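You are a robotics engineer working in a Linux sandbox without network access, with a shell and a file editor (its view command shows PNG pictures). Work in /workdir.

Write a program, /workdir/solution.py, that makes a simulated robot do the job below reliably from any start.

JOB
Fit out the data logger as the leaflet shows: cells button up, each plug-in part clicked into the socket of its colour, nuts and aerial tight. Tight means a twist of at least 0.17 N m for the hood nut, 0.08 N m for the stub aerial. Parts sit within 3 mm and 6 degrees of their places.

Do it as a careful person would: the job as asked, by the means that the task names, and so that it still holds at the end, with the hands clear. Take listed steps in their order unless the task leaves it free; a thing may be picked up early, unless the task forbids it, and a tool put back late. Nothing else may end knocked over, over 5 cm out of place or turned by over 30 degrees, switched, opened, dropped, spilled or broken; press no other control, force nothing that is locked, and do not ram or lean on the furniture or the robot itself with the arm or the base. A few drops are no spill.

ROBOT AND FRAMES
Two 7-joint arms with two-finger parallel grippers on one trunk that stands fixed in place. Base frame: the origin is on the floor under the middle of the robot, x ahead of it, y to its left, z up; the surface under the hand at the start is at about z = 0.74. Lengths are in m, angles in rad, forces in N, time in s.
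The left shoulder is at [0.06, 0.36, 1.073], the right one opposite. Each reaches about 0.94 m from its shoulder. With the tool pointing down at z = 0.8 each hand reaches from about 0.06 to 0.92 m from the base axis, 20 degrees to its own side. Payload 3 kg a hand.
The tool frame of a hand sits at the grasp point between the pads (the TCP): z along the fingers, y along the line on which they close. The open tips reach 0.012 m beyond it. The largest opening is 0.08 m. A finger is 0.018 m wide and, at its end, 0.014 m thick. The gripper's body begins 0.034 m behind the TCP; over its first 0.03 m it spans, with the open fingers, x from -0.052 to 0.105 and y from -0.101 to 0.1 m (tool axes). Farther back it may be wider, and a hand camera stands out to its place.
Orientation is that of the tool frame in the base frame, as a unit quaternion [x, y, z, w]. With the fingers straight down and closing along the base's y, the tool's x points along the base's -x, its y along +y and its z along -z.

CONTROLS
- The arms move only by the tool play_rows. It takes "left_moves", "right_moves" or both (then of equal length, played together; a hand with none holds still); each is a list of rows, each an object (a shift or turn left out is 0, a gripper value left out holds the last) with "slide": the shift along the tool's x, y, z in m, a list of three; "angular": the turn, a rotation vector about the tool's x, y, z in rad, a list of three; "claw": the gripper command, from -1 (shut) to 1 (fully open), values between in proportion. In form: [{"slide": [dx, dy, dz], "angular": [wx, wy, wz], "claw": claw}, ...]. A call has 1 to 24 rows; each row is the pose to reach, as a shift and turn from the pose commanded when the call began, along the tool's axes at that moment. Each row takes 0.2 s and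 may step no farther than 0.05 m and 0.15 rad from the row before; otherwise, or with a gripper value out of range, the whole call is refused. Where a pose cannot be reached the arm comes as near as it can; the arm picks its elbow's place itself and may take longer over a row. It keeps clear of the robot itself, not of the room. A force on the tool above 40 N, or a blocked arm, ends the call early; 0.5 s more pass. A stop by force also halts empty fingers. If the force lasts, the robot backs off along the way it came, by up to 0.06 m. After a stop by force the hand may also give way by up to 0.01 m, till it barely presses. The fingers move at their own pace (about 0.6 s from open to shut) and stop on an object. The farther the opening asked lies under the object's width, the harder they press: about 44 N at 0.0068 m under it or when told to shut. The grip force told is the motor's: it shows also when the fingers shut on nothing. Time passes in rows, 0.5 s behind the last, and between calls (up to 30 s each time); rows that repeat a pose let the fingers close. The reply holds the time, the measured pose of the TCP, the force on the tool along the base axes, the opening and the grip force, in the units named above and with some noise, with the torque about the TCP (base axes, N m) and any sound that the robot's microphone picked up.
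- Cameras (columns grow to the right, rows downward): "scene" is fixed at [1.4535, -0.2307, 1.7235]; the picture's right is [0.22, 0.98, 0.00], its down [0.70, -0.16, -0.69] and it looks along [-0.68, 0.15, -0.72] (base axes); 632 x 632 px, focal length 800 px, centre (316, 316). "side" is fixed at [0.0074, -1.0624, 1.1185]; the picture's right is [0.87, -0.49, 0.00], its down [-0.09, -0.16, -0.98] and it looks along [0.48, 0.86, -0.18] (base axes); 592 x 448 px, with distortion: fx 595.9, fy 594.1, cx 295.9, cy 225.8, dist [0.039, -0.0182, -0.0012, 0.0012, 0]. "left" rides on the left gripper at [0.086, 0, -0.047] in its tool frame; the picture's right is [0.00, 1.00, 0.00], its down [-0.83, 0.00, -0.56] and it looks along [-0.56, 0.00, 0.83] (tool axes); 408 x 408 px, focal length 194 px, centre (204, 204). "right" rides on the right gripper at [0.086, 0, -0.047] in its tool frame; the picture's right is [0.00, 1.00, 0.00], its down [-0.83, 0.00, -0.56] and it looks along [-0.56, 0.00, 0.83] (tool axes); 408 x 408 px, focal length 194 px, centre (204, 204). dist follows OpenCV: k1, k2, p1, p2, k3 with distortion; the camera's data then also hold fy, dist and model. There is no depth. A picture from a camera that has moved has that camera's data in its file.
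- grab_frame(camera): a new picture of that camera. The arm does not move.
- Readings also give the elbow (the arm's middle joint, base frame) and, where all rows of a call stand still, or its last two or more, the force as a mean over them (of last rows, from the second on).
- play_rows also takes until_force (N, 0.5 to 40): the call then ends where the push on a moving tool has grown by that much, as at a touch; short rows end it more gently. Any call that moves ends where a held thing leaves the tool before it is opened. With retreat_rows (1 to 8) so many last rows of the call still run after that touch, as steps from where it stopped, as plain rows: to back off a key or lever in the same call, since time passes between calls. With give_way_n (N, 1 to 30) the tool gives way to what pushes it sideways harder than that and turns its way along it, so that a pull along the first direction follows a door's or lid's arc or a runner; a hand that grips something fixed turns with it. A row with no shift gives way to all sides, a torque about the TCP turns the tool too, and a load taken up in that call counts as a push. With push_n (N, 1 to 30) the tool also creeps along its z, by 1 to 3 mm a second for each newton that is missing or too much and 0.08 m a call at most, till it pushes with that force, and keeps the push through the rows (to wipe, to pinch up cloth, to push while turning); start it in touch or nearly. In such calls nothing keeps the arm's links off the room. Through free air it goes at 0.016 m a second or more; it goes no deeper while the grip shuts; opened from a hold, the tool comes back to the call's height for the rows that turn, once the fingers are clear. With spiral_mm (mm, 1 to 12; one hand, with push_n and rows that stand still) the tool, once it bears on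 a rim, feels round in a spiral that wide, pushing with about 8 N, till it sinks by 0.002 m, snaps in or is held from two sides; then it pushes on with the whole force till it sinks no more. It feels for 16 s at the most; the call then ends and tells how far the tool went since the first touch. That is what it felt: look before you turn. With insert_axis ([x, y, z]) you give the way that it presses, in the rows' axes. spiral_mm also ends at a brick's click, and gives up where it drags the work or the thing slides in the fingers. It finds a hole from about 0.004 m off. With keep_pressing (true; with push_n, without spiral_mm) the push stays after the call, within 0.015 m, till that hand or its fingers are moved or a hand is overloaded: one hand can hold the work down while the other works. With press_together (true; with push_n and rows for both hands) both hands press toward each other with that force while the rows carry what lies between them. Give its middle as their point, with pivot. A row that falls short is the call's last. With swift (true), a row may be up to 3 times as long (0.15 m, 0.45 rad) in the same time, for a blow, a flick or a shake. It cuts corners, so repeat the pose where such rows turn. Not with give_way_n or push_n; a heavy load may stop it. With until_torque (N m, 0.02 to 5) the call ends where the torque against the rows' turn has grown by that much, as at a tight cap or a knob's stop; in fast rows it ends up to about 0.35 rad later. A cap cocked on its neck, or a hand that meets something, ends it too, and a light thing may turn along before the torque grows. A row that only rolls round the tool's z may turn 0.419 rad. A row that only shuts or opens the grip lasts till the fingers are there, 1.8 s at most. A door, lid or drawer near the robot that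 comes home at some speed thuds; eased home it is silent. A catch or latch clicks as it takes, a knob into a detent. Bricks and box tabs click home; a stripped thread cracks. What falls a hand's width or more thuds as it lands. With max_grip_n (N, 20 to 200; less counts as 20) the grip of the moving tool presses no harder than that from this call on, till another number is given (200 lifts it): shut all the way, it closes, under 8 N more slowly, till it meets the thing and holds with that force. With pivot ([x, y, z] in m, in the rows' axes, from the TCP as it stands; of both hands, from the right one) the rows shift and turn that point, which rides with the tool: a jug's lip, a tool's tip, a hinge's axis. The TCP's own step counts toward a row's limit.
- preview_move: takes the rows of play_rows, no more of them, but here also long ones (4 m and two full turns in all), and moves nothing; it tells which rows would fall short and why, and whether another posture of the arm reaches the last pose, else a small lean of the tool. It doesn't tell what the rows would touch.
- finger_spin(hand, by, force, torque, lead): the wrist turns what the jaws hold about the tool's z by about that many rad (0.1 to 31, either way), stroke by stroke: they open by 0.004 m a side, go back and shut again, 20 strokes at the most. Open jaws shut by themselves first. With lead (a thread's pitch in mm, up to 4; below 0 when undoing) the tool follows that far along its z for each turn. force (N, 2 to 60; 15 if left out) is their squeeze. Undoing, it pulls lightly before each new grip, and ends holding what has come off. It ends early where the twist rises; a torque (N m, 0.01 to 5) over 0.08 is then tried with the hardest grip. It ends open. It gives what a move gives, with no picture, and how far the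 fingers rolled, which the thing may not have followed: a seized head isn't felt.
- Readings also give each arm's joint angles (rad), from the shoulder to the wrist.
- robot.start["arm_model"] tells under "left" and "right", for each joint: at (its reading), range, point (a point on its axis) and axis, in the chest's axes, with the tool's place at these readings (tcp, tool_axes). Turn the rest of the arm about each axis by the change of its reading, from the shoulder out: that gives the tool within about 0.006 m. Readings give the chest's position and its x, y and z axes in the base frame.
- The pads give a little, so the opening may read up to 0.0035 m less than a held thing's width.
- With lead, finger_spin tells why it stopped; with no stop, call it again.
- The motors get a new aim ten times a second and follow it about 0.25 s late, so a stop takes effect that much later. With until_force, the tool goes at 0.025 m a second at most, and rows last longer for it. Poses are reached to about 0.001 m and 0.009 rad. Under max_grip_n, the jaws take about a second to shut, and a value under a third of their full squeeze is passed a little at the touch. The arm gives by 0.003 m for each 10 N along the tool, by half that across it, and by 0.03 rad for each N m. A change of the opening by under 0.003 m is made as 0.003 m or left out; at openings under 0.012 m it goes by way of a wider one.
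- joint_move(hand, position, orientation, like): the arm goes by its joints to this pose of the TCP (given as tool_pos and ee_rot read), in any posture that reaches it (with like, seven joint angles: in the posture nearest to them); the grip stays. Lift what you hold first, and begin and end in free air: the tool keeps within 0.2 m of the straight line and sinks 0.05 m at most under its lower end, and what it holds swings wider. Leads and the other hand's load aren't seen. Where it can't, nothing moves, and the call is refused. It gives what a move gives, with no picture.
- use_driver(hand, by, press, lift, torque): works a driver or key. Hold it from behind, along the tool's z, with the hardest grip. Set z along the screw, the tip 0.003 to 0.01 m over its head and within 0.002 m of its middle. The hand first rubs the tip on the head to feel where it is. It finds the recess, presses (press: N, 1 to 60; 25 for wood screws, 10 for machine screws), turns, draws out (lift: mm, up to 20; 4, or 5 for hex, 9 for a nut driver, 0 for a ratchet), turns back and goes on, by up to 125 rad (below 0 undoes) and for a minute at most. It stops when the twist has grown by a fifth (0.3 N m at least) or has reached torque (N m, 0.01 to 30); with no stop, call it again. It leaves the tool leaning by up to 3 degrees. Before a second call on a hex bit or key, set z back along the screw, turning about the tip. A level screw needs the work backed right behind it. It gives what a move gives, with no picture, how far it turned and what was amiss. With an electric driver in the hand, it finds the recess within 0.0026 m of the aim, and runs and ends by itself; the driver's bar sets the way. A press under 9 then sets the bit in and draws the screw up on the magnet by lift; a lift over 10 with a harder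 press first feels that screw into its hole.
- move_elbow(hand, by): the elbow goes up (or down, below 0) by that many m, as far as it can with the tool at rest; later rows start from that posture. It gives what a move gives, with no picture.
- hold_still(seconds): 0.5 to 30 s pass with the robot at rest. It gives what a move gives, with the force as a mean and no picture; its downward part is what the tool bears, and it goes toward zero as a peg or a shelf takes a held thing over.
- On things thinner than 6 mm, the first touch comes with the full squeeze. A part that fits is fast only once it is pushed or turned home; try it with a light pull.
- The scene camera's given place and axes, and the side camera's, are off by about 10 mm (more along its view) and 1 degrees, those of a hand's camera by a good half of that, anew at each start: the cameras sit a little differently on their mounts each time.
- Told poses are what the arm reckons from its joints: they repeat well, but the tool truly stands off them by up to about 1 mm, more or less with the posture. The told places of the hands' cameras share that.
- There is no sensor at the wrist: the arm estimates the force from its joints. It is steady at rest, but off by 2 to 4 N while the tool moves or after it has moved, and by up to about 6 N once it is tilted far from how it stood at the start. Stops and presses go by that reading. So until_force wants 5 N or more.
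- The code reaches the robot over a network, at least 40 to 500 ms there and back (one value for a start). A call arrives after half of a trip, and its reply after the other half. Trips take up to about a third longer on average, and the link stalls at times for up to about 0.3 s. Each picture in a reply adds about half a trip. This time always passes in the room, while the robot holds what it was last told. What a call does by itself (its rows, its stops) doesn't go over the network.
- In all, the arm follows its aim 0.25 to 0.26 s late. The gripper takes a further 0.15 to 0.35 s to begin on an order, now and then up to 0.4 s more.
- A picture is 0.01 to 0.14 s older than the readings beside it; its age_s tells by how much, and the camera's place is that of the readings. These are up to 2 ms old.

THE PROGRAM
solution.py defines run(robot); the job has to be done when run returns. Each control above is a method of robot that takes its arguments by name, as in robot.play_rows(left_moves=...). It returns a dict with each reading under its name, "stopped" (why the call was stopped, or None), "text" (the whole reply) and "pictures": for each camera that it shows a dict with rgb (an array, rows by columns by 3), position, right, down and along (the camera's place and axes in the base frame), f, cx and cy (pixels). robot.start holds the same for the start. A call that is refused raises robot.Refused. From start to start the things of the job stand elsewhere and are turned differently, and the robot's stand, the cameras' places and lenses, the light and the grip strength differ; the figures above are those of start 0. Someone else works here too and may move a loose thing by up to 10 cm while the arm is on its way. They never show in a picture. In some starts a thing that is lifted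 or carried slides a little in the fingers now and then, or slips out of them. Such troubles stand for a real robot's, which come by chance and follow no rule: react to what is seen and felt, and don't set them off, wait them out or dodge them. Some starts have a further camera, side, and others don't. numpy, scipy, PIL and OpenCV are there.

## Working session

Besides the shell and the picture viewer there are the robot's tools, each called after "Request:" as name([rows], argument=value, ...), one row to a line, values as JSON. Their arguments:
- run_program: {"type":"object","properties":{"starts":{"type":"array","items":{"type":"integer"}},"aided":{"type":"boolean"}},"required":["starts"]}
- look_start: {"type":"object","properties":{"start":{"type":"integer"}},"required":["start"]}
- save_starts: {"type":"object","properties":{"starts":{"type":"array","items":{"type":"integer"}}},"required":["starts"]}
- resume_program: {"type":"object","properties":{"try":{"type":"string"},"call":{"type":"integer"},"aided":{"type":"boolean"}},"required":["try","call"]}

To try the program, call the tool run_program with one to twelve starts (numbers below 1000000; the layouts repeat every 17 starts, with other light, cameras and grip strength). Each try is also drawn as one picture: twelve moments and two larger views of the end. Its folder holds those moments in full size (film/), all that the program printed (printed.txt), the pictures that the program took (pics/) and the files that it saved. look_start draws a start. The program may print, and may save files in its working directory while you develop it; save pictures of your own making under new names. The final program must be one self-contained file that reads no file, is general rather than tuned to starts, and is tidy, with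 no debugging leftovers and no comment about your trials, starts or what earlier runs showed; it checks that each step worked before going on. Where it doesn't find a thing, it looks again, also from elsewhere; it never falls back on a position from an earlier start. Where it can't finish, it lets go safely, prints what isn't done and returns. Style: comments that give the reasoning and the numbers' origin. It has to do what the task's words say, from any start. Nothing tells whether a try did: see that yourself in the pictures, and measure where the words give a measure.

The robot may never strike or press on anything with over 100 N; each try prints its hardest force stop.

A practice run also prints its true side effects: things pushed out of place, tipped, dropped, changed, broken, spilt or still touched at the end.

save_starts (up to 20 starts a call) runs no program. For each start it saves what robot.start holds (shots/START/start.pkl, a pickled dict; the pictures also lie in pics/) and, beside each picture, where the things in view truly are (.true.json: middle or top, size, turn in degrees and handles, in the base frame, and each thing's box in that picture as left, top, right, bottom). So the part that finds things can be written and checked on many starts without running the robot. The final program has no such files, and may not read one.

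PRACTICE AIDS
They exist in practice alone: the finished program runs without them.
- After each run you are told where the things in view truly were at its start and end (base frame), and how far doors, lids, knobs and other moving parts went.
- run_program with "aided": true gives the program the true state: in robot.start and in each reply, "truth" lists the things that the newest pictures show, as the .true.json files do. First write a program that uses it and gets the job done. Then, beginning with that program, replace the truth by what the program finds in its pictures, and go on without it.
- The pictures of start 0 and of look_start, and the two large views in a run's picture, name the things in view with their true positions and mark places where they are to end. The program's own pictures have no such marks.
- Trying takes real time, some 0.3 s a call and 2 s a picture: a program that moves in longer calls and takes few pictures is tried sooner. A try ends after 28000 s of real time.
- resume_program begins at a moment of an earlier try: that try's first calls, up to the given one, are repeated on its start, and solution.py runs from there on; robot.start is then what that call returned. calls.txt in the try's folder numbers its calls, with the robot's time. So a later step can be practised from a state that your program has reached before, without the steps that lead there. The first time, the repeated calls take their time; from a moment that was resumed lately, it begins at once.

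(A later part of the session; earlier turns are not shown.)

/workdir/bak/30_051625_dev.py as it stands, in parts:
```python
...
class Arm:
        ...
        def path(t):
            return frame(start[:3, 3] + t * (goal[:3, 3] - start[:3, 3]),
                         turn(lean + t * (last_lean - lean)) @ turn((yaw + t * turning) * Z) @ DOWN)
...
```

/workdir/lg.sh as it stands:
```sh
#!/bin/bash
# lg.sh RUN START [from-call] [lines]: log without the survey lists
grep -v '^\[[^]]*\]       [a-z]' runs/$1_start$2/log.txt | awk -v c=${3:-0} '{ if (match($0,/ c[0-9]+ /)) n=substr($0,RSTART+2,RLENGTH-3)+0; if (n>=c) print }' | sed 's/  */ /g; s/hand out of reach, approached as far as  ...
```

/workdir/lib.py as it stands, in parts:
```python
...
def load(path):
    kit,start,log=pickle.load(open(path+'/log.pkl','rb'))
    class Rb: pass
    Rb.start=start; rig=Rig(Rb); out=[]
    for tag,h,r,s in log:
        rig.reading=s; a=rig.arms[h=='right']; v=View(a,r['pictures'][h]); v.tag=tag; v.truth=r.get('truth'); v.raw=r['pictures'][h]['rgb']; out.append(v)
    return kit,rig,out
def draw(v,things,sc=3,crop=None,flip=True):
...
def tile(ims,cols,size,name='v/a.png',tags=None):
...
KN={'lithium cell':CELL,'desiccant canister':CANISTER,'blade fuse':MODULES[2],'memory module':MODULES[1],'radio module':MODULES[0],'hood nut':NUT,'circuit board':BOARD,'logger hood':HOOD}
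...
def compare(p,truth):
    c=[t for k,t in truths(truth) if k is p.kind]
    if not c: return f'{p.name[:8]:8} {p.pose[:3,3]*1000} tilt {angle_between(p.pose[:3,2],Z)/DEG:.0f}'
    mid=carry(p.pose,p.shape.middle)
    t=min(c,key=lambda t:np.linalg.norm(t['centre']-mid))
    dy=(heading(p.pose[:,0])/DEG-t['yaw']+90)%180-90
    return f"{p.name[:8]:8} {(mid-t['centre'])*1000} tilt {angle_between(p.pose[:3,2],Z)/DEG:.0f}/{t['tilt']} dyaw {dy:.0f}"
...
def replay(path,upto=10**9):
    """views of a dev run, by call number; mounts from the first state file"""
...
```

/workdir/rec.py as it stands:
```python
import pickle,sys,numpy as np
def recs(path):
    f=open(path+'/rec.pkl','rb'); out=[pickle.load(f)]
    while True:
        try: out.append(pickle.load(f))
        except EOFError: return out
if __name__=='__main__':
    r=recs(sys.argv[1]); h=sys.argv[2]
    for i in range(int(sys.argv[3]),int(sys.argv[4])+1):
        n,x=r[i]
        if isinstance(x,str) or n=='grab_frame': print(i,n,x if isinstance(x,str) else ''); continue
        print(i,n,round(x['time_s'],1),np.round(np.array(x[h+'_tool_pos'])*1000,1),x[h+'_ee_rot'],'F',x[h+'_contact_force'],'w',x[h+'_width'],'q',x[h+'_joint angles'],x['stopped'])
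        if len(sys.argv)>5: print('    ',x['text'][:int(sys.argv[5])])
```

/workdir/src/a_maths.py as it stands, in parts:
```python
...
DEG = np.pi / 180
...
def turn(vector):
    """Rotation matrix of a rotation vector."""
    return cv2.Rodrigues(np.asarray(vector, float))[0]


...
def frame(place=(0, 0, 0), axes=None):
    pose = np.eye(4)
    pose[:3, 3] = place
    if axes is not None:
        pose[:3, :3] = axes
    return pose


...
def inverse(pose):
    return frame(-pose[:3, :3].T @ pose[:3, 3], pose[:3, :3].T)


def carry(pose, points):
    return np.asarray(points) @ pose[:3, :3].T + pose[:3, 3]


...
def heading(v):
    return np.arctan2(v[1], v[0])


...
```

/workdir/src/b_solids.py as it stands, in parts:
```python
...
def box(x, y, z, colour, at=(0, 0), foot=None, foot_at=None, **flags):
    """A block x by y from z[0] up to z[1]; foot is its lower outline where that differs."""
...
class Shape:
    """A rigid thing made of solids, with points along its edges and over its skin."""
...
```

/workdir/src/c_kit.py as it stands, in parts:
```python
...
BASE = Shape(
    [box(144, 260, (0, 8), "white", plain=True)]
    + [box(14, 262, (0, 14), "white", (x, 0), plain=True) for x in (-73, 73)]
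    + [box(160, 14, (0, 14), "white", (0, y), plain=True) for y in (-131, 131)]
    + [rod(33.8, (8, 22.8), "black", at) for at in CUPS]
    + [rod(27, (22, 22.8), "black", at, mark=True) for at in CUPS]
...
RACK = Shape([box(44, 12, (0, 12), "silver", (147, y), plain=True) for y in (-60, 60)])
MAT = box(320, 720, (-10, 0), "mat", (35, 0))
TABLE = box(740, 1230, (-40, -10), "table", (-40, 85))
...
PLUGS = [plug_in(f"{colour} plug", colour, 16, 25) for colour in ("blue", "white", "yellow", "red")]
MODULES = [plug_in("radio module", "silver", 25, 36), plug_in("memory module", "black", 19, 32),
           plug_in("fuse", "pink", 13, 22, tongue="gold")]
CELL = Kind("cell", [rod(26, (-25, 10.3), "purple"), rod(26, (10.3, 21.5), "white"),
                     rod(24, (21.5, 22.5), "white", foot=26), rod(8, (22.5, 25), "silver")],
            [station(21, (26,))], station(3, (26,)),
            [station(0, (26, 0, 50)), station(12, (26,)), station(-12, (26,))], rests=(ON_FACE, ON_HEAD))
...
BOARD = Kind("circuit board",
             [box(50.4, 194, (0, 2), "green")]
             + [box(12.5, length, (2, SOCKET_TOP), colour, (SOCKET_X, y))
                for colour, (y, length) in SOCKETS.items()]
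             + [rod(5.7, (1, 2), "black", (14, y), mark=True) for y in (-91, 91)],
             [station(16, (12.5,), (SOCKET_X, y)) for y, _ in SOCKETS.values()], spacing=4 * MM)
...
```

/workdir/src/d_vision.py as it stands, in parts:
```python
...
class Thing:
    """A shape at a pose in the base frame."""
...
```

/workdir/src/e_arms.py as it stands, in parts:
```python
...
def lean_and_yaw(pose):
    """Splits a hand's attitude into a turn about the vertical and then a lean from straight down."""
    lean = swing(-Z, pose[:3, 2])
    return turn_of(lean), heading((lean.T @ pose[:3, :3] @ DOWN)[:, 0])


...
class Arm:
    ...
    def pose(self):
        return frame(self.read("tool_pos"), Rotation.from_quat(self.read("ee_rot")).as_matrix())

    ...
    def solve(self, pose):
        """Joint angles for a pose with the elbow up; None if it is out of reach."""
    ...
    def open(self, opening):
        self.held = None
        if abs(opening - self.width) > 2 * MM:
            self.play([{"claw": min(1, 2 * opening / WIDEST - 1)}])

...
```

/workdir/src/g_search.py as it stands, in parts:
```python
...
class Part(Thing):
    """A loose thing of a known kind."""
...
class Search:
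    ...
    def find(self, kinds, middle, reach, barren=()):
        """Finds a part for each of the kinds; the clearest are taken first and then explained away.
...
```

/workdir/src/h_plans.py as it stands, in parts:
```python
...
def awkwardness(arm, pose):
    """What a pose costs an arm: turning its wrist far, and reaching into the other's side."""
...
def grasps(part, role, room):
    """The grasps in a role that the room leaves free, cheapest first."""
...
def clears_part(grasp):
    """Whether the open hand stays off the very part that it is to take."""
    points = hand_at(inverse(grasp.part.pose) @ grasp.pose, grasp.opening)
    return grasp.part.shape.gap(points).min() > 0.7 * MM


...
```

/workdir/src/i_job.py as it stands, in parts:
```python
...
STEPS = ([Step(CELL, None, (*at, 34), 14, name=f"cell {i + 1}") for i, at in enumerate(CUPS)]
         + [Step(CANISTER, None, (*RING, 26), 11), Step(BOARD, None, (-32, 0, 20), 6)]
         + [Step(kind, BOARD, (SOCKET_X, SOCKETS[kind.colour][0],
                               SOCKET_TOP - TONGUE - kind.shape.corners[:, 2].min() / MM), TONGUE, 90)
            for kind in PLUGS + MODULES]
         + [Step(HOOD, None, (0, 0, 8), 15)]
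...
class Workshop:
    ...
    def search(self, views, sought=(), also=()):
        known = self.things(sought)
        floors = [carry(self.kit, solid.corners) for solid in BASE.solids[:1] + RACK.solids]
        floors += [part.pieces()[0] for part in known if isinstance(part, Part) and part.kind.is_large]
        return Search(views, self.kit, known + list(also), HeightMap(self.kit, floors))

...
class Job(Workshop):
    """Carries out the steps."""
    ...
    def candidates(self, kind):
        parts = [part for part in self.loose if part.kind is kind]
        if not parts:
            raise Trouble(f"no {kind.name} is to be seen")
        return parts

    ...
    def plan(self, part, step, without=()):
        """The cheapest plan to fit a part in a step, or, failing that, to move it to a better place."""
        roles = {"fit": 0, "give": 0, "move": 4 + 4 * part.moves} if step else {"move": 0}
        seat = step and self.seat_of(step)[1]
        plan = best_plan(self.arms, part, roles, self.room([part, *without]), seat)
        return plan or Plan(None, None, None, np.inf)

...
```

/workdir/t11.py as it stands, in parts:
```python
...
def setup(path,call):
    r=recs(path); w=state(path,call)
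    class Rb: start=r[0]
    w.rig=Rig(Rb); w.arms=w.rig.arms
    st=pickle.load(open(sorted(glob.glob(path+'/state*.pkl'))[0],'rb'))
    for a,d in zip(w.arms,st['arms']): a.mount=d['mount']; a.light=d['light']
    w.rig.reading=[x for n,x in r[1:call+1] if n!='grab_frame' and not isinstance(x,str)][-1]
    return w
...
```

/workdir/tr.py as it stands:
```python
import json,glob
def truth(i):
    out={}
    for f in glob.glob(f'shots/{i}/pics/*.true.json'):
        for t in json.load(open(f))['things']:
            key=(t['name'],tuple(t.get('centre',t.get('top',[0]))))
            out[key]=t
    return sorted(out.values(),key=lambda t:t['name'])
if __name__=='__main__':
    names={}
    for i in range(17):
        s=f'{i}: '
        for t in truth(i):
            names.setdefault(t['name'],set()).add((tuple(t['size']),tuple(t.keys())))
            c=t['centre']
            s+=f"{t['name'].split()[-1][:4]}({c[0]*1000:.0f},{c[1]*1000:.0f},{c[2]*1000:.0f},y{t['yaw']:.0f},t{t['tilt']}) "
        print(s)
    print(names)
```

```bash
cd /workdir; python rec.py runs/015_start2 right 963 974 | cut -c1-260; python - <<'E'
from rec import recs
r=recs('/workdir/runs/015_start2')
print(r[0]['arm_model']['right']['range'])
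for i in (969,970,971): print(r[i][1]['text'][:1500]); print()
E
grep -h "finger_spin" runs/015_start{0,5,9}/log.txt runs/015_start2/log.txt | sed 's/  */ /g; s/call finger_spin//; s/.by.*lead.: 1.0}//' | cut -c1-170
```

```text
963 hold_still 1974.4 [660.9 -20.8 871. ] [-0.38, 0.925, 0.001, 0.004] F [1.3, 4.7, -2.7] w 0.0241 q [0.499, 0.661, 0.017, 1.641, -0.014, 0.833, -0.257] None
964 grab_frame 
965 play_rows 1976.9 [659.6 -21.2 861.8] [-0.38, 0.925, 0.0, -0.002] F [1.3, 3.2, -1.0] w 0.0241 q [0.499, 0.677, 0.017, 1.634, -0.014, 0.834, -0.257] None
966 play_rows 1978.6 [659.8 -21.  849.7] [-0.384, 0.924, 0.0, -0.001] F [-1.0, 1.9, 0.2] w 0.024 q [0.497, 0.698, 0.021, 1.632, -0.017, 0.812, -0.264] stopped in row 2 (right hand): the force on the tool changed by as much as was asked; the commanded pose now 
967 finger_spin 2042.3 [659.9 -21.1 846.7] [0.74, 0.673, 0.004, 0.004] F [-0.1, 3.3, -1.1] w 0.0383 q [0.764, 0.723, -0.29, 1.641, 0.257, 0.806, 2.033] None
968 finger_spin 2105.8 [660.  -21.6 843.7] [0.747, 0.665, -0.003, 0.003] F [-0.5, 1.6, 0.1] w 0.0383 q [0.745, 0.733, -0.271, 1.623, 0.237, 0.824, 2.065] None
969 finger_spin 2149.2 [659.7 -21.6 843.5] [-0.676, 0.737, -0.004, -0.004] F [-0.2, 3.2, -2.2] w 0.038 q [0.244, 0.74, 0.318, 1.621, -0.3, 0.833, -0.794] the twist at the wrist rose to the torque asked for
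970 finger_spin 2207.3 [659.  -22.1 844.4] [0.885, 0.466, -0.001, 0.005] F [2.9, 1.4, -2.5] w 0.0242 q [1.417, 1.365, -1.337, 1.546, 1.344, 1.344, 2.093] the arm has no room for the strokes
971 finger_spin 2236.0 [659.  -22.1 844.3] [0.885, 0.465, -0.002, 0.004] F [2.6, 1.1, -2.4] w 0.0241 q [1.421, 1.388, -1.358, 1.545, 1.368, 1.365, 2.093] the arm has no room for the strokes
972 finger_spin 2266.9 [659.  -22.1 844.3] [0.887, 0.463, -0.002, 0.003] F [1.8, 1.6, -2.5] w 0.0241 q [1.424, 1.412, -1.381, 1.543, 1.396, 1.389, 2.093] the arm has no room for the strokes
973 play_rows 2268.2 [659.  -22.2 844.3] [0.887, 0.463, -0.001, 0.003] F [1.8, 1.4, -2.5] w 0.0341 q [1.426, 1.417, -1.386, 1.543, 1.403, 1.393, 2.093] None
974 play_rows 2269.4 [659.  -22.1 844.3] [0.887, 0.463, -0.001, 0.003] F [1.8, 1.4, -2.5] w 0.0341 q [1.426, 1.417, -1.386, 1.543, 1.403, 1.393, 2.093] None
[[-2.86234, 2.86234], [-1.72788, 1.72788], [-2.86234, 2.86234], [0.10472, 3.03687], [-2.86234, 2.86234], [-0.57596, 3.12414], [-3.64774, 2.07694]]
time_s: 2149.2
left_tool_pos: [0.3403, 0.47, 0.9795]
left_ee_rot: [0.0, 1.0, 0.002, -0.001]
left_contact_force: [0.6, -0.3, -0.6]
left_mean force: [0.57, -0.18, -0.53]
left_wrist_torque: [-0.18, -0.38, 0.07]
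left_width: 0.0798
left_gripper_force: 0.1
left_joint angles: [-0.368, -0.677, -0.005, 2.948, -0.009, 0.871, -0.365]
left_elbow: [-0.065, 0.3121, 1.3711]
right_tool_pos: [0.6597, -0.0216, 0.8435]
right_ee_rot: [-0.676, 0.737, -0.004, -0.004]
right_contact_force: [-0.2, 3.2, -2.2]
right_mean force: [-0.24, 3.27, -2.22]
right_wrist_torque: [-0.33, 0.05, -0.09]
right_width: 0.038
right_gripper_force: 0.1
right_joint angles: [0.244, 0.74, 0.318, 1.621, -0.3, 0.833, -0.794]
right_elbow: [0.3171, -0.269, 1.2529]
chest position: [-0.0002, 0.0001, 1.0731]
chest axes: [[1.0, 0.0, 0.0], [0.0, 1.0, 0.0], [0.0, 0.0, 1.0]]
fingers rolled: 3.752
strokes: 5
stopped: the twist at the wrist rose to the torque asked for

time_s: 2207.3
left_tool_pos: [0.3403, 0.47, 0.9795]
left_ee_rot: [0.0, 1.0, 0.002, -0.001]
left_contact_force: [1.3, 0.0, -2.2]
left_wrist_torque: [-0.17, -0.03, -0.02]
left_width: 0.0798
left_gripper_force: 0.1
left_joint angles: [-0.368, -0.677, -0.005, 2.948, -0.009, 0.871, -0.365]
left_elbow: [-0.065, 0.3121, 1.3711]
right_tool_pos: [0.659, -0.0221, 0.8444]
right_ee_rot: [0.885, 0.466, -0.001, 0.005]
right_contact_force: [2.9, 1.4, -2.5]
right_wrist_torque: [0.01, 0.32, -0.02]
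right_width: 0.0242
right_gripper_force: 17.6
right_joint angles: [1.417, 1.365, -1.337, 1.546, 1.344, 1.344, 2.093]
right_elbow: [0.1868, -0.0631, 1.119]
chest position: [-0.0002, 0.0001, 1.0731]
chest axes: [[1.0, 0.0, 0.0], [0.0, 1.0, 0.0], [0.0, 0.0, 1.0]]
fingers rolled: 3.194
strokes: 9
stopped: the arm has no room for the strokes

time_s: 2236.0
left_tool_pos: [0.3403, 0.47, 0.9795]
left_ee_rot: [0.0, 1.0, 0.002, -0.001]
left_contact_force: [1.2, 0.3, -2.5]
left_wrist_torque: [-0.21, -0.03, -0.01]
left_width: 0.0798
left_gripper_force: 0.1
left_joint angles: [-0.368, -0.677, -0.005, 2.948, -0.009, 0.871, -0.365]
left_elbow: [-0.065, 0.3121, 1.3711]
right_tool_pos: [0.659, -0.0221, 0.8443]
right_ee_rot: [0.885, 0.465, -0.002, 0.004]
right_contact_force: [2.6, 1.1, -2.4]
right_wrist_torque: [-0.01, 0.33, -0.03]
right_width: 0.0241
right_gripper_force: 18.6
right_joint angles: [1.421, 1.388, -1.358, 1.545, 1.368, 1.365, 2.093]
right_elbow: [0.1868, -0.062, 1.1138]
chest position: [-0.0002, 0.0001, 1.0731]
chest axes: [[1.0, 0.0, 0.0], [0.0, 1.0, 0.0], [0.0, 0.0, 1.0]]
fingers rolled: 0.035
strokes: 5
stopped: the arm has no room for the strokes

[1317.0 c787 p158]  {'hand': 'right',  -> None ['fingers rolled: 18.151'] [609.9 200.3 847.8] F [2.3, 0.2, 2.0] w 0.0359
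[1378.5 c788 p158]  {'hand': 'right',  -> None ['fingers rolled: 15.533'] [610. 200.4 846.1] F [2.0, 1.8, 2.8] w 0.0359
[1414.0 c789 p158]  {'hand': 'right',  -> the twist at the wrist rose to the torque asked for ['fingers rolled: 4.346'] [610. 200. 845.] F [2.0, 0.0, 1.6] w 0.0359
[1426.5 c790 p158]  {'hand': 'right',  -> the twist at the wrist rose to the torque asked for ['fingers rolled: 0.017'] [609.8 200.4 845. ] F [-0.3, -0.1, 1.7] w 0.0359
[1531.8 c822 p164]  {'hand': 'right',  -> None ['fingers rolled: 18.5'] [610.3 -21.7 847.3] F [0.5, -1.2, 1.2] w 0.0384
[1595.3 c823 p164]  {'hand': 'right',  -> None ['fingers rolled: 15.708'] [610.6 -21.2 846. ] F [0.7, 0.5, 0.1] w 0.0384
[1632.0 c824 p164]  {'hand': 'right',  -> the twist at the wrist rose to the torque asked for ['fingers rolled: 3.892'] [610. -22. 845.8] F [0.2, 1.0, 1.7] w 0.038
[1644.5 c825 p164]  {'hand': 'right',  -> the twist at the wrist rose to the torque asked for ['fingers rolled: 0.035'] [609.9 -22.2 845.7] F [0.1, 1.4, -1.1] w 0.0359
[1763.2 c855 p170]  {'hand': 'right',  -> None ['fingers rolled: 11.135'] [610.2 89.5 897.2] F [0.9, -0.4, 2.2] w 0.0221
[1815.9 c856 p170]  {'hand': 'right',  -> the twist at the wrist rose to the torque asked for ['fingers rolled: 6.877'] [610.3 90.3 897.5] F [0.7, 1.9, 1.0] w 0.0225
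[1827.8 c857 p170]  {'hand': 'right',  -> the twist at the wrist rose to the torque asked for ['fingers rolled: 0.035'] [610.2 89.8 897.5] F [-0.6, 0.1, 1.1] w 0.0219
[1788.0 c931 p184]  {'hand': 'right',  -> None ['fingers rolled: 18.151'] [608.9 201.1 846.4] F [0.4, -1.7, -1.3] w 0.0357
[1850.0 c932 p184]  {'hand': 'right',  -> None ['fingers rolled: 15.533'] [609.4 201. 845. ] F [-0.7, -1.9, 0.4] w 0.0357
[1885.2 c933 p184]  {'hand': 'right',  -> the twist at the wrist rose to the torque asked for ['fingers rolled: 4.346'] [609.2 200. 844.3] F [0.0, -0.5, -0.3] w 0.036
[1949.9 c934 p184]  {'hand': 'right',  -> the twist at the wrist rose to the torque asked for ['fingers rolled: 4.294'] [609.4 200.7 844. ] F [-1.4, -2.2, -0.6] w 0.0357
[2067.2 c968 p190]  {'hand': 'right',  -> None ['fingers rolled: 18.5'] [608.9 -21.3 846.6] F [0.3, -1.1, -0.9] w 0.0377
[2129.0 c969 p190]  {'hand': 'right',  -> None ['fingers rolled: 15.708'] [609.1 -22. 843.6] F [-0.2, -1.0, -3.3] w 0.0377
[2161.7 c970 p190]  {'hand': 'right',  -> the twist at the wrist rose to the torque asked for ['fingers rolled: 3.211'] [609.1 -21.7 842.9] F [1.2, -0.9, 0.6] w 0.036
[2173.8 c971 p190]  {'hand': 'right',  -> the twist at the wrist rose to the torque asked for ['fingers rolled: 0.017'] [609. -21.8 842.8] F [1.7, -0.2, -2.2] w 0.036
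[2286.0 c1001 p196]  {'hand': 'right',  -> None ['fingers rolled: 11.694'] [609.5 88.8 896.3] F [1.7, -1.5, -0.5] w 0.0224
[2322.9 c1002 p196]  {'hand': 'right',  -> the twist at the wrist rose to the torque asked for ['fingers rolled: 4.555'] [609.7 90. 896. ] F [0.2, -3.4, 0.3] w 0.0231
[2334.8 c1003 p196]  {'hand': 'right',  -> the twist at the wrist rose to the torque asked for ['fingers rolled: 0.035'] [609.5 89.8 896.1] F [1.7, -0.5, 0.1] w 0.0221
[1473.6 c794 p148]  {'hand': 'right',  -> None ['fingers rolled: 17.977'] [609.8 150.5 848.7] F [-0.3, 1.8, 0.9] w 0.0357
[1533.7 c795 p148]  {'hand': 'right',  -> None ['fingers rolled: 15.708'] [609.8 150.5 848.2] F [-0.7, 3.0, -0.6] w 0.0357
[1568.3 c796 p148]  {'hand': 'right',  -> the twist at the wrist rose to the torque asked for ['fingers rolled: 4.328'] [609.9 151.4 848.2] F [0.1, 1.5, 1.2] w 0.036
[1614.2 c797 p148]  {'hand': 'right',  -> the twist at the wrist rose to the torque asked for ['fingers rolled: 2.88'] [610.2 151.9 849.9] F [0.4, 1.6, -0.3] w 0.0366
[1725.0 c829 p154]  {'hand': 'right',  -> None ['fingers rolled: 18.326'] [611.5 -71. 849.2] F [-0.3, 2.1, -1.0] w 0.0378
[1785.5 c830 p154]  {'hand': 'right',  -> None ['fingers rolled: 15.708'] [611.3 -70.9 848. ] F [-1.0, 2.1, -0.9] w 0.0357
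[1820.4 c831 p154]  {'hand': 'right',  -> the twist at the wrist rose to the torque asked for ['fingers rolled: 4.346'] [610.9 -71.6 847.9] F [0.9, 0.9, -0.2] w 0.036
[1846.3 c832 p154]  {'hand': 'right',  -> the twist at the wrist rose to the torque asked for ['fingers rolled: 3.281'] [610.3 -71. 848.7] F [0.0, 0.0, 0.3] w 0.0357
[1990.8 c878 p162]  {'hand': 'left',  -> None ['fingers rolled: 19.024'] [611.5 39.6 897.8] F [0.2, -0.1, 4.2] w 0.0219
[2014.8 c879 p162]  {'hand': 'left',  -> the twist at the wrist rose to the torque asked for ['fingers rolled: 1.03'] [611.4 39.7 898.3] F [0.9, 0.4, 3.1] w 0.0219
[2027.3 c880 p162]  {'hand': 'left',  -> the twist at the wrist rose to the torque asked for ['fingers rolled: 0.035'] [611.4 39.7 898.3] F [1.1, 0.9, 2.5] w 0.0219
[1830.5 c933 p183]  {'hand': 'left',  -> None ['fingers rolled: 19.024'] [659.7 200.6 847.5] F [1.2, -2.3, -1.4] w 0.0369
[1890.5 c934 p183]  {'hand': 'left',  -> None ['fingers rolled: 15.708'] [659.7 200.6 845.7] F [-0.6, -1.6, -2.3] w 0.0357
[1916.3 c935 p183]  {'hand': 'left',  -> the twist at the wrist rose to the torque asked for ['fingers rolled: 2.618'] [659.2 200.6 846.3] F [0.9, -1.2, -1.9] w 0.0357
[1928.4 c936 p183]  {'hand': 'left',  -> the twist at the wrist rose to the torque asked for ['fingers rolled: 0.0'] [659.4 200.6 846.3] F [0.6, -3.0, -1.5] w 0.0357
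[2042.3 c967 p189]  {'hand': 'right',  -> None ['fingers rolled: 18.151'] [659.9 -21.1 846.7] F [-0.1, 3.3, -1.1] w 0.0383
[2105.8 c968 p189]  {'hand': 'right',  -> None ['fingers rolled: 15.708'] [660. -21.6 843.7] F [-0.5, 1.6, 0.1] w 0.0383
[2149.2 c969 p189]  {'hand': 'right',  -> the twist at the wrist rose to the torque asked for ['fingers rolled: 3.752'] [659.7 -21.6 843.5] F [-0.2, 3.2, -2.2] w 0.038
[2207.3 c970 p189]  {'hand': 'right',  -> the arm has no room for the strokes ['fingers rolled: 3.194'] [659. -22.1 844.4] F [2.9, 1.4, -2.5] w 0.0242
[2236.0 c971 p189]  {'hand': 'right',  -> the arm has no room for the strokes ['fingers rolled: 0.035'] [659. -22.1 844.3] F [2.6, 1.1, -2.4] w 0.0241
[2266.9 c972 p189]  {'hand': 'right',  -> the arm has no room for the strokes ['fingers rolled: 0.035'] [659. -22.1 844.3] F [1.8, 1.6, -2.5] w 0.0241
```

```bash
cd /workdir; sed -i 's/^MAT = box(320, 720, (-10, 0), "mat", (35, 0))/MAT = box(318, 718, (-10, 0), "mat", (35.5, 0))/' src/c_kit.py; cat > /tmp/a.py <<'E'
import sys,os; sys.path.insert(0,'/workdir')
from lib import *
import t11
rig,vs=replay('runs/015_start2',745)
w=t11.setup('runs/015_start2',744)
p=[p for p in w.loose if p.kind is MODULES[1]][0]
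ks=[k for k in vs if 736<k<745]; print(ks)
s=w.search([vs[k] for k in ks],[p]); f=s.find([p.kind],p.place,0.09)[0]; print(compare(f,vs[744].truth),f.quality)
mat=Thing(Shape([box(318, 718, (-10, 0), "mat", (35.5, 0))]),w.kit)
tile([draw(vs[k],[f,mat],sc=5,crop=(p.place,0.05)) for k in ks],3,400,tags=ks)
p.pose=f.pose; pl=w.plan(p,w.todo[0]); print(pl.role,pl.cost)
E
python /tmp/a.py
```

```text
[738, 741, 744]
memory m [-0.56  0.49 -0.59] tilt 90/90 dyaw -0 0.4760125743617867
None inf
```

View /workdir/v/a.png

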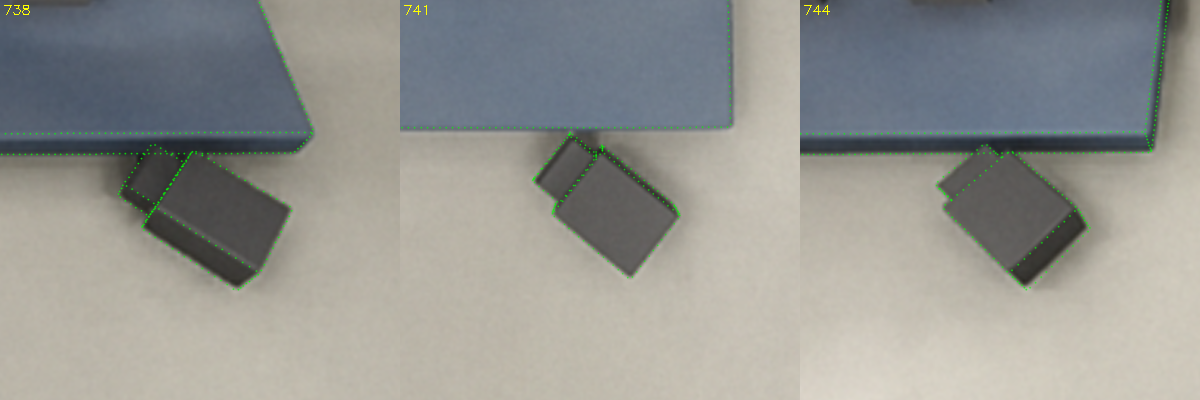

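```bash
cd /workdir; W=200 ./lg.sh 015 13 92 22; echo ...; W=200 ./lg.sh 015 13 245 8;  echo ...; W=250 ./lg.sh 015 13 905 22; echo; W=200 ./lg.sh 015 12 0 12
```

```text
[ 183.2 c105 p28] inspect 3 cell [ 821.6 -387.2 765.6] q 0.29 ERR [-0.4 -0.2 0.6] tilt 0/0 moved 0.7
[ 183.2 c105 p28] pick cell right fit cost 0.0/0.0 yaw 23 lean 0 w 26/35 at [ 821.6 -387.2 786.6]
[ 190.1 c109 p29] track cell moved [ 0.3 0.6 -0.1 0. -0. -0.2] q 0.50 ERR [-0. 0.4 0.5] tilt 0/0
[ 196.3 c113 p29] picked w 0.0245
[ 199.5 c115 p29] call joint_move {'hand': 'right'} -> stopped (right hand): the held thing left the tool; the commanded pose is now the measured one [] [724.7 -17.5 835.8] F [0.9, 0.6, 1.6] w 0.0
[ 199.5 c115 p29] TROUBLE in travel : the cell left the fingers
[ 257.1 c156 p42] survey missing []
[ 257.1 c156 p42] recovered ['cell [760.1 -65.7 763.1] q 0.54 ERR [0.1 0.3 0.1] tilt 90/90']
[ 257.1 c156 p42] STEP cell 2 cpu 53
[ 272.8 c165 p45] inspect 3 cell [ 676.9 -172.6 775.6] q 0.53 ERR [-0.1 0.4 0.6] tilt 0/0 moved 0.9
[ 272.8 c165 p45] pick cell right fit cost 0.1/0.0 yaw 72 lean 0 w 26/35 at [ 676.9 -172.6 796.6]
[ 281.4 c169 p46] track cell moved [-0.1 -0.2 -0.2 0. 0. -0.1] q 0.54 ERR [-0.2 0.2 0.4] tilt 0/0
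[ 287.4 c173 p46] picked w 0.0245
[ 293.5 c178 p47] track cell moved [-0. 0.2 -0.4 -0.1 -0.4 0. ] q 0.54 ERR [-0.8 -0.3 -0.1] tilt 1/0
[ 293.5 c178 p47] track cell moved [ 0. 0.2 -0.4 -0.1 -0.2 0. ] q 0.54 ERR [-0.8 -0.3 -0.1] tilt 0/0
[ 300.1 c181 p47] call play_rows {'push_n': 28} -> None [] [698. 31.2 804.7] F [-6.8, -2.7, 27.1] w 0.0245
[ 300.1 c181 p47] press: before [ 0.3 -0.4 0.2] after [ 2.1 1.2 -0.2]
[ 304.4 c185 p48] track cell moved [ 0.7 -0.9 0.7 0.2 0.3 0.1] q 0.52 ERR [-0.6 -0.8 1. ] tilt 0/0
[ 304.4 c185 p48] FITTED cell 2 
[ 304.4 c185 p48] STEP cell 3 cpu 60
[ 325.0 c197 p51] inspect 3 cell [ 880. -268.7 765.4] q 0.22 ERR [0. 0.3 0.4] tilt 0/0 moved 1.6
[ 325.0 c197 p51] pick cell right move cost 4.7/0.6 yaw 23 lean 15 w 26/35 at [ 878.7 -269.2 782.7]
...
[ 399.8 c245 p59] track cell moved [ 0.2 0. 0.5 -0.2 0.2 -0.1] q 0.52 ERR [-0.6 0.4 1.3] tilt 0/0
[ 399.8 c245 p59] FITTED cell 3 
[ 399.8 c245 p59] STEP cell 4 cpu 67
[ 418.3 c256 p62] inspect 3 cell [759.8 -64.9 763. ] q 0.60 ERR [-0.2 1.1 0. ] tilt 90/90 moved 0.8
[ 418.3 c256 p62] TROUBLE in fetch : no hand can get at the cell
[ 418.3 c256 p62] survey missing []
[ 418.3 c256 p62] recovered []
[ 418.3 c256 p62] STEP cell 4 cpu 67
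...
[1417.7 c908 p177] track fuse moved [-1. 0. 3.4 -0.7 -1.2 -0.2] q 0.40 ERR [0.5 1.1 0.3] tilt 1/2
[1417.7 c908 p177] FITTED fuse click
[1417.7 c908 p177] STEP hood cpu 109
[1431.3 c918 p180] inspect 3 hood [694.9 254.6 750.5] q 0.48 ERR [-0. -0.3 -0.3] tilt 0/0 moved 0.3
[1431.3 c918 p180] pick hood left fit cost 0.2/0.0 yaw -0 lean 0 w 24/33 at [695. 254.8 830. ]
[1437.4 c922 p181] track hood moved [ 0.3 0.5 0.1 -0. -0.1 -0.1] q 0.40 ERR [ 0.2 0.2 -0.2] tilt 0/0
[1443.7 c926 p181] picked w 0.0258
[1446.5 c928 p181] call joint_move {'hand': 'left'} -> stopped (left hand): the held thing left the tool; the commanded pose is now the measured one ['heard: thud'] [698.9 212.2 932.1] F [0.6, 1.8, 1.1] w 0.0
[1446.5 c928 p181] TROUBLE in travel : the hood left the fingers
[1446.5 c928 p181] SKIPPED hood
[1451.1 c930 p181] END cpu 110

[ 19.2 c15 p5] calibrate left 4 [-4. 1.6 9.6 11.2 -2.5 -8.2] [709.9 40.2 750.3]
[ 40.1 c28 p9] calibrate right 4 [ 1.6 -1.1 0.5 -5.4 11. -0.6] [709.1 41.4 750.4]
[ 83.5 c60 p19] survey missing []
[ 130.7 c70 p22] inspect 3 circuit board [857. 40.2 762.1] q 0.52 ERR [ 0. 0.2 -0.3] tilt 0/0 moved 1.4
[ 130.7 c70 p22] TROUBLE in fetch : no hand can get at the circuit board
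[ 130.7 c70 p22] survey missing []
[ 130.7 c70 p22] recovered []
[ 144.7 c79 p25] inspect 3 circuit board [857.1 40.4 762.1] q 0.50 ERR [ 0.2 0.4 -0.3] tilt 0/0 moved 0.2
[ 144.7 c79 p25] TROUBLE in fetch : no hand can get at the circuit board
[ 144.7 c79 p25] survey missing []
[ 144.7 c79 p25] recovered []
[ 157.3 c88 p28] inspect 3 circuit board [857.1 40.4 762. ] q 0.48 ERR [ 0.1 0.3 -0.4] tilt 0/0 moved 0.1
```

```bash
cd /workdir; cat > /tmp/a.py <<'E'
import sys,os; sys.path.insert(0,'/workdir')
from lib import *
import t11
rig,vs=replay('runs/015_start13',257)
w=t11.setup('runs/015_start13',256)
p=[p for p in w.loose if p.kind is CELL][0]; print(carry(inverse(w.kit),p.place)*1000,heading(p.pose[:,2])/DEG)
ks=[k for k in vs if 246<k<257]
ims=[draw(vs[k],[p],sc=2) for k in ks[:2]]
room=w.room([p])
for g in grasps(p,'move',room)[:8]: print(g.cost,[x/DEG for x in lean_and_yaw(g.pose)],g.width,[awkwardness(a,g.pose) for a in w.arms],clears_part(g))
# start 12
rig,vs=replay('runs/015_start12',71) if glob.glob('runs/015_start12/state*') else (None,None)
print(os.listdir('runs/015_start12'))
tile(ims,2,600)
E
python /tmp/a.py 2>&1 | tail -12
```

```text
[100.24 -54.4   12.44] 110.4561595116441
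['log.txt', 'film', 'calls.txt', 'solution.py', 'rec.pkl', 'printed.txt', 'pics', 'film.png']
```

View /workdir/v/a.png

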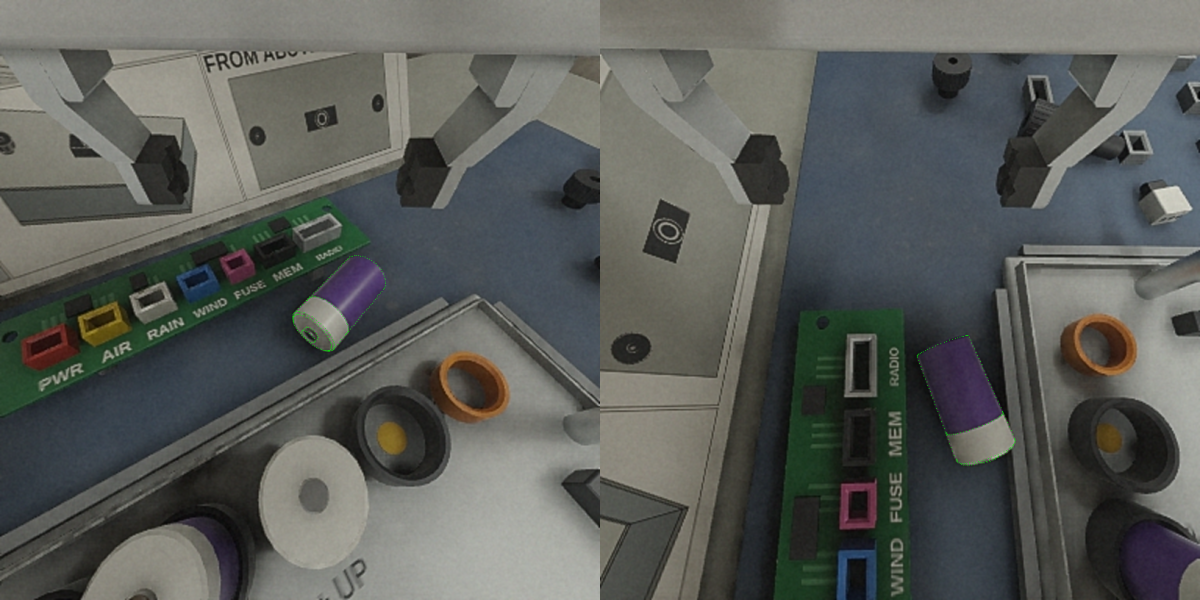

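```bash
cd /workdir; cat t9.py; echo ------; cat t10.py; cat t7.py
```

```text
from lib import *
ALL=[s.kind for s in STEPS]
def desc(p):
    if p.arm is None: return 'NONE'
    g=p.grasp; l,y=lean_and_yaw(g.pose)
    return f'{p.arm.name[0]} {p.role:4} cost {p.cost:.1f}/{g.cost:.1f} yaw {y/DEG:.0f} lean {np.linalg.norm(l)/DEG:.0f} w {g.width*1000:.0f}/{g.opening*1000:.0f} z {g.pose[2,3]:.4f}'
for n in map(int,sys.argv[1:]):
    kit,rig,vs=calibrated(n)
    J=Job(rig.robot); J.base=Thing(BASE,rig.kit)
    J.loose=[Part(ALL[i],p) for i,p in pickle.load(open(f'v/found{n}.pkl','rb'))]
    print('start',n)
    for step in STEPS:
        t0=time.time()
        plans=[(J.plan(p,step),p) for p in J.candidates(step.kind)]
        plan,part=min(plans,key=lambda x:x[0].cost)
        nb=J.in_the_way(part,step,plan.cost) if plan.cost>7 else None
        print(f'  {step.name[:10]:10}',desc(plan),nb.name if nb else '',f'{time.time()-t0:.1f}s')
        J.loose.remove(part); part.pose=J.seat_of(step)[1]; J.fitted.append(part)
------
from lib import *
ALL=[s.kind for s in STEPS]
n=int(sys.argv[1])
kit,rig,vs=calibrated(n)
J=Job(rig.robot); J.base=Thing(BASE,rig.kit)
J.loose=[Part(ALL[i],p) for i,p in pickle.load(open(f'v/found{n}.pkl','rb'))]
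for k,step in enumerate(STEPS):
    part=J.candidates(step.kind)[0]
    if k in map(int,sys.argv[2:]):
        room=J.room([part]); seat=J.seat_of(step)[1]
        for role in('fit','give'):
            G=grasps(part,role,room); print(step.name,role,len(G))
            for g in G[:4]:
                l,y=lean_and_yaw(g.pose)
                s=f'   {g.cost:.1f} yaw {y/DEG:.0f} lean {np.linalg.norm(l)/DEG:.0f} clears {clears_part(g)} awk {[round(awkwardness(a,g.pose),1) for a in J.arms]}'
                for a in J.arms:
                    t=(a,step.kind,g.hold,g.width,seat,room)
                    s+=f' {placing(*t)[0]:.1f}' if role=='fit' else f' {(h:=handover(*t)) and round(h.grasp.cost,1)}'
                if role=='give':
                    s+=' gaps '+str([round(1000*hands_gap(g.width,g.hold@frame(step.kind.holds['fit'][0][0],turn(a*DEG*Z)@DOWN),step.kind.holds['fit'][0][1].max()+0.012),1) for a in(0,90,180,270)])
                print(s.replace('np.float64',''))
    J.loose.remove(part); part.pose=J.seat_of(step)[1]; J.fitted.append(part)
from lib import *
ALL=[s.kind for s in STEPS]
ims=[]
for n in map(int,sys.argv[1:]):
    kit,rig,vs=calibrated(n); truth=rig.robot.start['truth']
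    sv=[v for v in vs if v.tag in('survey','hood','base')]
    W=Workshop(rig.robot); W.base=Thing(BASE,rig.kit)
    t0=time.time()
    S=W.search(sv); t1=time.time()
    found=S.find(ALL,carry(rig.kit,[-0.03,-0.04,0]),(0.32,0.47))
    print(n,'time',round(t1-t0,1),round(time.time()-t1,1),len(found))
    for p in found:
        if p.kind.is_large: print('   ',p.name,(p.place-kit)*1000,heading(p.pose[:,0])/DEG,angle_between(p.pose[:3,2],Z)/DEG,p.quality)
        else: show(p,truth)
    ims.append(draw(sv[4],found,2))
    pickle.dump([(ALL.index(p.kind),p.pose) for p in found],open(f'v/found{n}.pkl','wb'))
tile(ims,3,540)
```

```bash
cd /workdir; cat > tj.py <<'E'
from lib import *
import tr
def truth_job(n):
    """a Job with the layout's true parts (no aerial; flips guessed)"""
    class Rb: start=pickle.load(open(f'/workdir/shots/{n}/start.pkl','rb'))
    J=Job(Rb); T=tr.truth(n); b=[t for t in T if t['name']=='circuit board'][0]['centre']
    J.base=Thing(BASE,frame((b[0]-0.147,b[1],0.75)))
    k=0
    for t in T:
        kind=KN.get(t['name'])
        if t['name']=='terminal plug': kind=PLUGS[k%4]; k+=1
        if kind is None: continue
        yaw=t['yaw']*DEG+(90*DEG if kind is BOARD else 0)
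        axes=turn(yaw*Z)@turn(t['tilt']*DEG*X)
        J.loose.append(Part(kind,frame(np.array(t['centre'])-axes@kind.shape.middle,axes)))
    return J
def desc(p):
    if p is None or p.arm is None: return 'NONE'
    g=p.grasp; l,y=lean_and_yaw(g.pose)
    return f'{p.arm.name[0]} {p.role:4} cost {p.cost:.1f}/{g.cost:.1f} yaw {y/DEG:.0f} lean {l/DEG} w {g.width*1000:.0f}/{g.opening*1000:.0f} at {g.pose[:3,3]*1000}'
E
cat > /tmp/a.py <<'E'
import sys,os; sys.path.insert(0,'/workdir')
from tj import *
for n in (12,14,2):
    J=truth_job(n); b=J.candidates(BOARD)[0]; print(n,b.place)
    room=J.room([b])
    G=grasps(b,'move',room); print(len(G),desc(J.plan(b,None)),desc(J.plan(b,STEPS[5])))
    L=J.arms[0]
    for g in G:
        for a in J.arms:
            q=a.solve(g.pose)
            if q is not None and n!=2: print(a.name,round(g.cost,1),[x/DEG for x in lean_and_yaw(g.pose)],g.pose[:3,3],q,awkwardness(a,g.pose))
E
python /tmp/a.py 2>&1 | cut -c1-220 | head -30
```

```text
12 [0.86 0.04 0.76]
164 NONE NONE
left 3.8 [array([-39.56, -10.85,   0.  ]), np.float64(93.64773728589356)] [0.85 0.07 0.78] [0.25 1.33 0.04 0.8  0.84 0.8  1.35] 0.5627056959230337
left 4.1 [array([-14.85, -10.11,   0.  ]), np.float64(-88.68018120533047)] [0.85 0.11 0.78] [ 0.27  1.26  0.01  0.87  0.27  0.79 -1.44] 0.38653854332473636
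left 4.1 [array([-14.85, -10.11,   0.  ]), np.float64(91.31981879466953)] [0.85 0.11 0.78] [0.27 1.26 0.01 0.87 0.27 0.79 1.7 ] 0.5423042072802682
left 4.4 [array([-24.74, -10.32,   0.  ]), np.float64(-87.77768715338617)] [0.85 0.11 0.78] [ 0.24  1.24  0.03  0.92  0.51  0.76 -1.62] 0.3675307639093599
left 4.7 [array([-39.56, -10.85,   0.  ]), np.float64(93.64773728589356)] [0.85 0.09 0.78] [0.22 1.29 0.04 0.87 0.85 0.8  1.31] 0.4876686842649
left 4.9 [array([-29.68, -10.47,   0.  ]), np.float64(92.68582261329568)] [0.85 0.09 0.78] [0.25 1.27 0.03 0.87 0.62 0.77 1.47] 0.508151759431599
left 5.1 [array([-29.68, -10.47,   0.  ]), np.float64(92.68582261329568)] [0.85 0.11 0.78] [0.22 1.23 0.03 0.94 0.64 0.76 1.42] 0.4295116608760014
left 6.7 [array([-24.74, -10.32,   0.  ]), np.float64(-87.77768715338617)] [0.85 0.09 0.78] [ 0.27  1.28  0.03  0.86  0.49  0.77 -1.58] 0.4211512137132143
left 6.9 [array([-39.56, -10.85,   0.  ]), np.float64(93.64773728589356)] [0.85 0.11 0.78] [0.19 1.26 0.04 0.92 0.87 0.81 1.26] 0.4289712622908196
14 [0.86 0.04 0.76]
154 NONE NONE
left 3.8 [array([-39.56, -10.85,   0.  ]), np.float64(93.64773728589356)] [0.85 0.07 0.78] [0.25 1.33 0.04 0.8  0.84 0.8  1.35] 0.5620292158208932
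left 4.1 [array([-14.85, -10.11,   0.  ]), np.float64(-88.68018120533047)] [0.85 0.11 0.78] [ 0.27  1.26  0.01  0.87  0.27  0.79 -1.44] 0.38496907525835666
left 4.1 [array([-14.85, -10.11,   0.  ]), np.float64(91.31981879466953)] [0.85 0.11 0.78] [0.27 1.26 0.01 0.87 0.27 0.79 1.7 ] 0.5418255103489351
left 4.4 [array([-24.74, -10.32,   0.  ]), np.float64(-87.77768715338617)] [0.85 0.11 0.78] [ 0.24  1.24  0.03  0.92  0.51  0.76 -1.63] 0.3662048304927752
left 4.7 [array([-39.56, -10.85,   0.  ]), np.float64(93.64773728589356)] [0.85 0.09 0.78] [0.22 1.29 0.04 0.87 0.85 0.8  1.31] 0.48711319949924775
left 4.9 [array([-29.68, -10.47,   0.  ]), np.float64(92.68582261329568)] [0.85 0.09 0.78] [0.25 1.27 0.03 0.87 0.62 0.77 1.47] 0.507638400623549
left 5.1 [array([-29.68, -10.47,   0.  ]), np.float64(92.68582261329568)] [0.85 0.11 0.78] [0.22 1.23 0.03 0.94 0.64 0.76 1.42] 0.4291645839302556
left 6.7 [array([-24.74, -10.32,   0.  ]), np.float64(-87.77768715338617)] [0.85 0.09 0.78] [ 0.27  1.28  0.03  0.86  0.49  0.77 -1.58] 0.4196081415928641
left 6.9 [array([-39.56, -10.85,   0.  ]), np.float64(93.64773728589356)] [0.85 0.11 0.78] [0.19 1.26 0.04 0.92 0.87 0.81 1.26] 0.4284935969195539
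2 [0.81 0.09 0.76]
133 l move cost 1.4/1.0 yaw -90 lean [0. 0. 0.] w 12/22 at [801.   93.  778.4] l fit  cost 1.6/1.2 yaw -90 lean [0. 0. 0.] w 12/22 at [801.  116.  778.4]
```

```bash
cd /workdir; cat > /tmp/a.py <<'E'
import sys,os; sys.path.insert(0,'/workdir')
from lib import *
rig,vs=replay('runs/015_start2',843)
ims=[draw(vs[k],[],sc=4,crop=(carry(vs[k].tool,(0,0,d)),0.05)) for k,d in ((801,.01),(808,.05),(835,.01),(842,.05))]
rig,vs=replay('runs/015_start5',786)
ims+=[draw(vs[k],[],sc=4,crop=(carry(vs[k].tool,(0,0,d)),0.05)) for k,d in ((660,.04),(730,.04),(778,.01),(785,.05))]
tile(ims,4,380)
E
python /tmp/a.py 2>&1 | tail -12; python rec.py runs/015_start2 left 826 839 | cut -c1-200
```

```text
826 grab_frame 
827 play_rows 1573.8 [619.7  69.9 821.7] [0.711, 0.703, 0.002, 0.001] F [1.5, -3.0, -2.0] w 0.0211 q [0.494, 0.6, -0.016, 1.902, 0.012, 0.637, -1.11] None
828 play_rows 1575.6 [620.2  69.9 799.5] [0.711, 0.703, 0.001, 0.001] F [2.1, -1.4, 1.8] w 0.0211 q [0.49, 0.648, -0.012, 1.89, 0.01, 0.602, -1.108] None
829 play_rows 1577.2 [620.2  69.8 799.8] [0.711, 0.703, -0.003, 0.003] F [1.1, -0.8, -0.3] w 0.0113 q [0.483, 0.646, -0.005, 1.892, 0.019, 0.6, -1.119] None
830 play_rows 1578.9 [619.4  70.  824.8] [0.711, 0.703, -0.002, 0.002] F [0.9, -2.6, -3.6] w 0.0113 q [0.48, 0.593, -0.003, 1.904, 0.016, 0.642, -1.115] None
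831 play_rows 1580.3 [620.4  69.8 840. ] [0.711, 0.703, -0.002, 0.002] F [0.1, -2.1, -2.0] w 0.0113 q [0.48, 0.564, -0.002, 1.906, 0.014, 0.668, -1.114] None
832 joint_move 1581.6 [622.7  71.4 838.1] [0.708, 0.707, -0.003, 0.003] F [0.7, -0.7, -1.2] w 0.0113 q [0.476, 0.571, -0.003, 1.899, 0.016, 0.667, -1.112] None
833 play_rows 1583.2 [623.2  71.  820.4] [0.708, 0.707, -0.003, 0.003] F [0.5, -1.6, -1.6] w 0.0113 q [0.475, 0.607, -0.002, 1.892, 0.014, 0.639, -1.11] None
834 hold_still 1584.7 [623.2  70.9 820.6] [0.708, 0.707, -0.003, 0.003] F [0.5, -1.4, -1.9] w 0.0113 q [0.475, 0.607, -0.002, 1.892, 0.014, 0.639, -1.11] None
835 grab_frame 
836 play_rows 1587.3 [622.1  73.1 803.9] [0.71, 0.699, -0.057, 0.056] F [-1.2, -2.2, -0.3] w 0.0112 q [0.335, 0.628, 0.122, 1.941, 0.15, 0.517, -1.281] None
837 play_rows 1588.9 [621.9  73.3 798.5] [0.71, 0.7, -0.056, 0.056] F [0.3, 0.2, -1.2] w 0.0112 q [0.333, 0.639, 0.124, 1.939, 0.148, 0.506, -1.281] stopped in row 2 (left hand): the force on the tool
838 play_rows 1595.2 [620.6  74.1 798. ] [0.711, 0.698, -0.057, 0.065] F [1.4, -2.7, -1.3] w 0.0112 q [0.318, 0.635, 0.141, 1.96, 0.152, 0.475, -1.293] stopped in row 8 (left hand): it sank and bears 
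839 play_rows 1596.6 [620.6  74.2 798. ] [0.711, 0.698, -0.057, 0.065] F [1.3, -2.4, -1.1] w 0.0212 q [0.318, 0.635, 0.141, 1.958, 0.152, 0.475, -1.293] None
```

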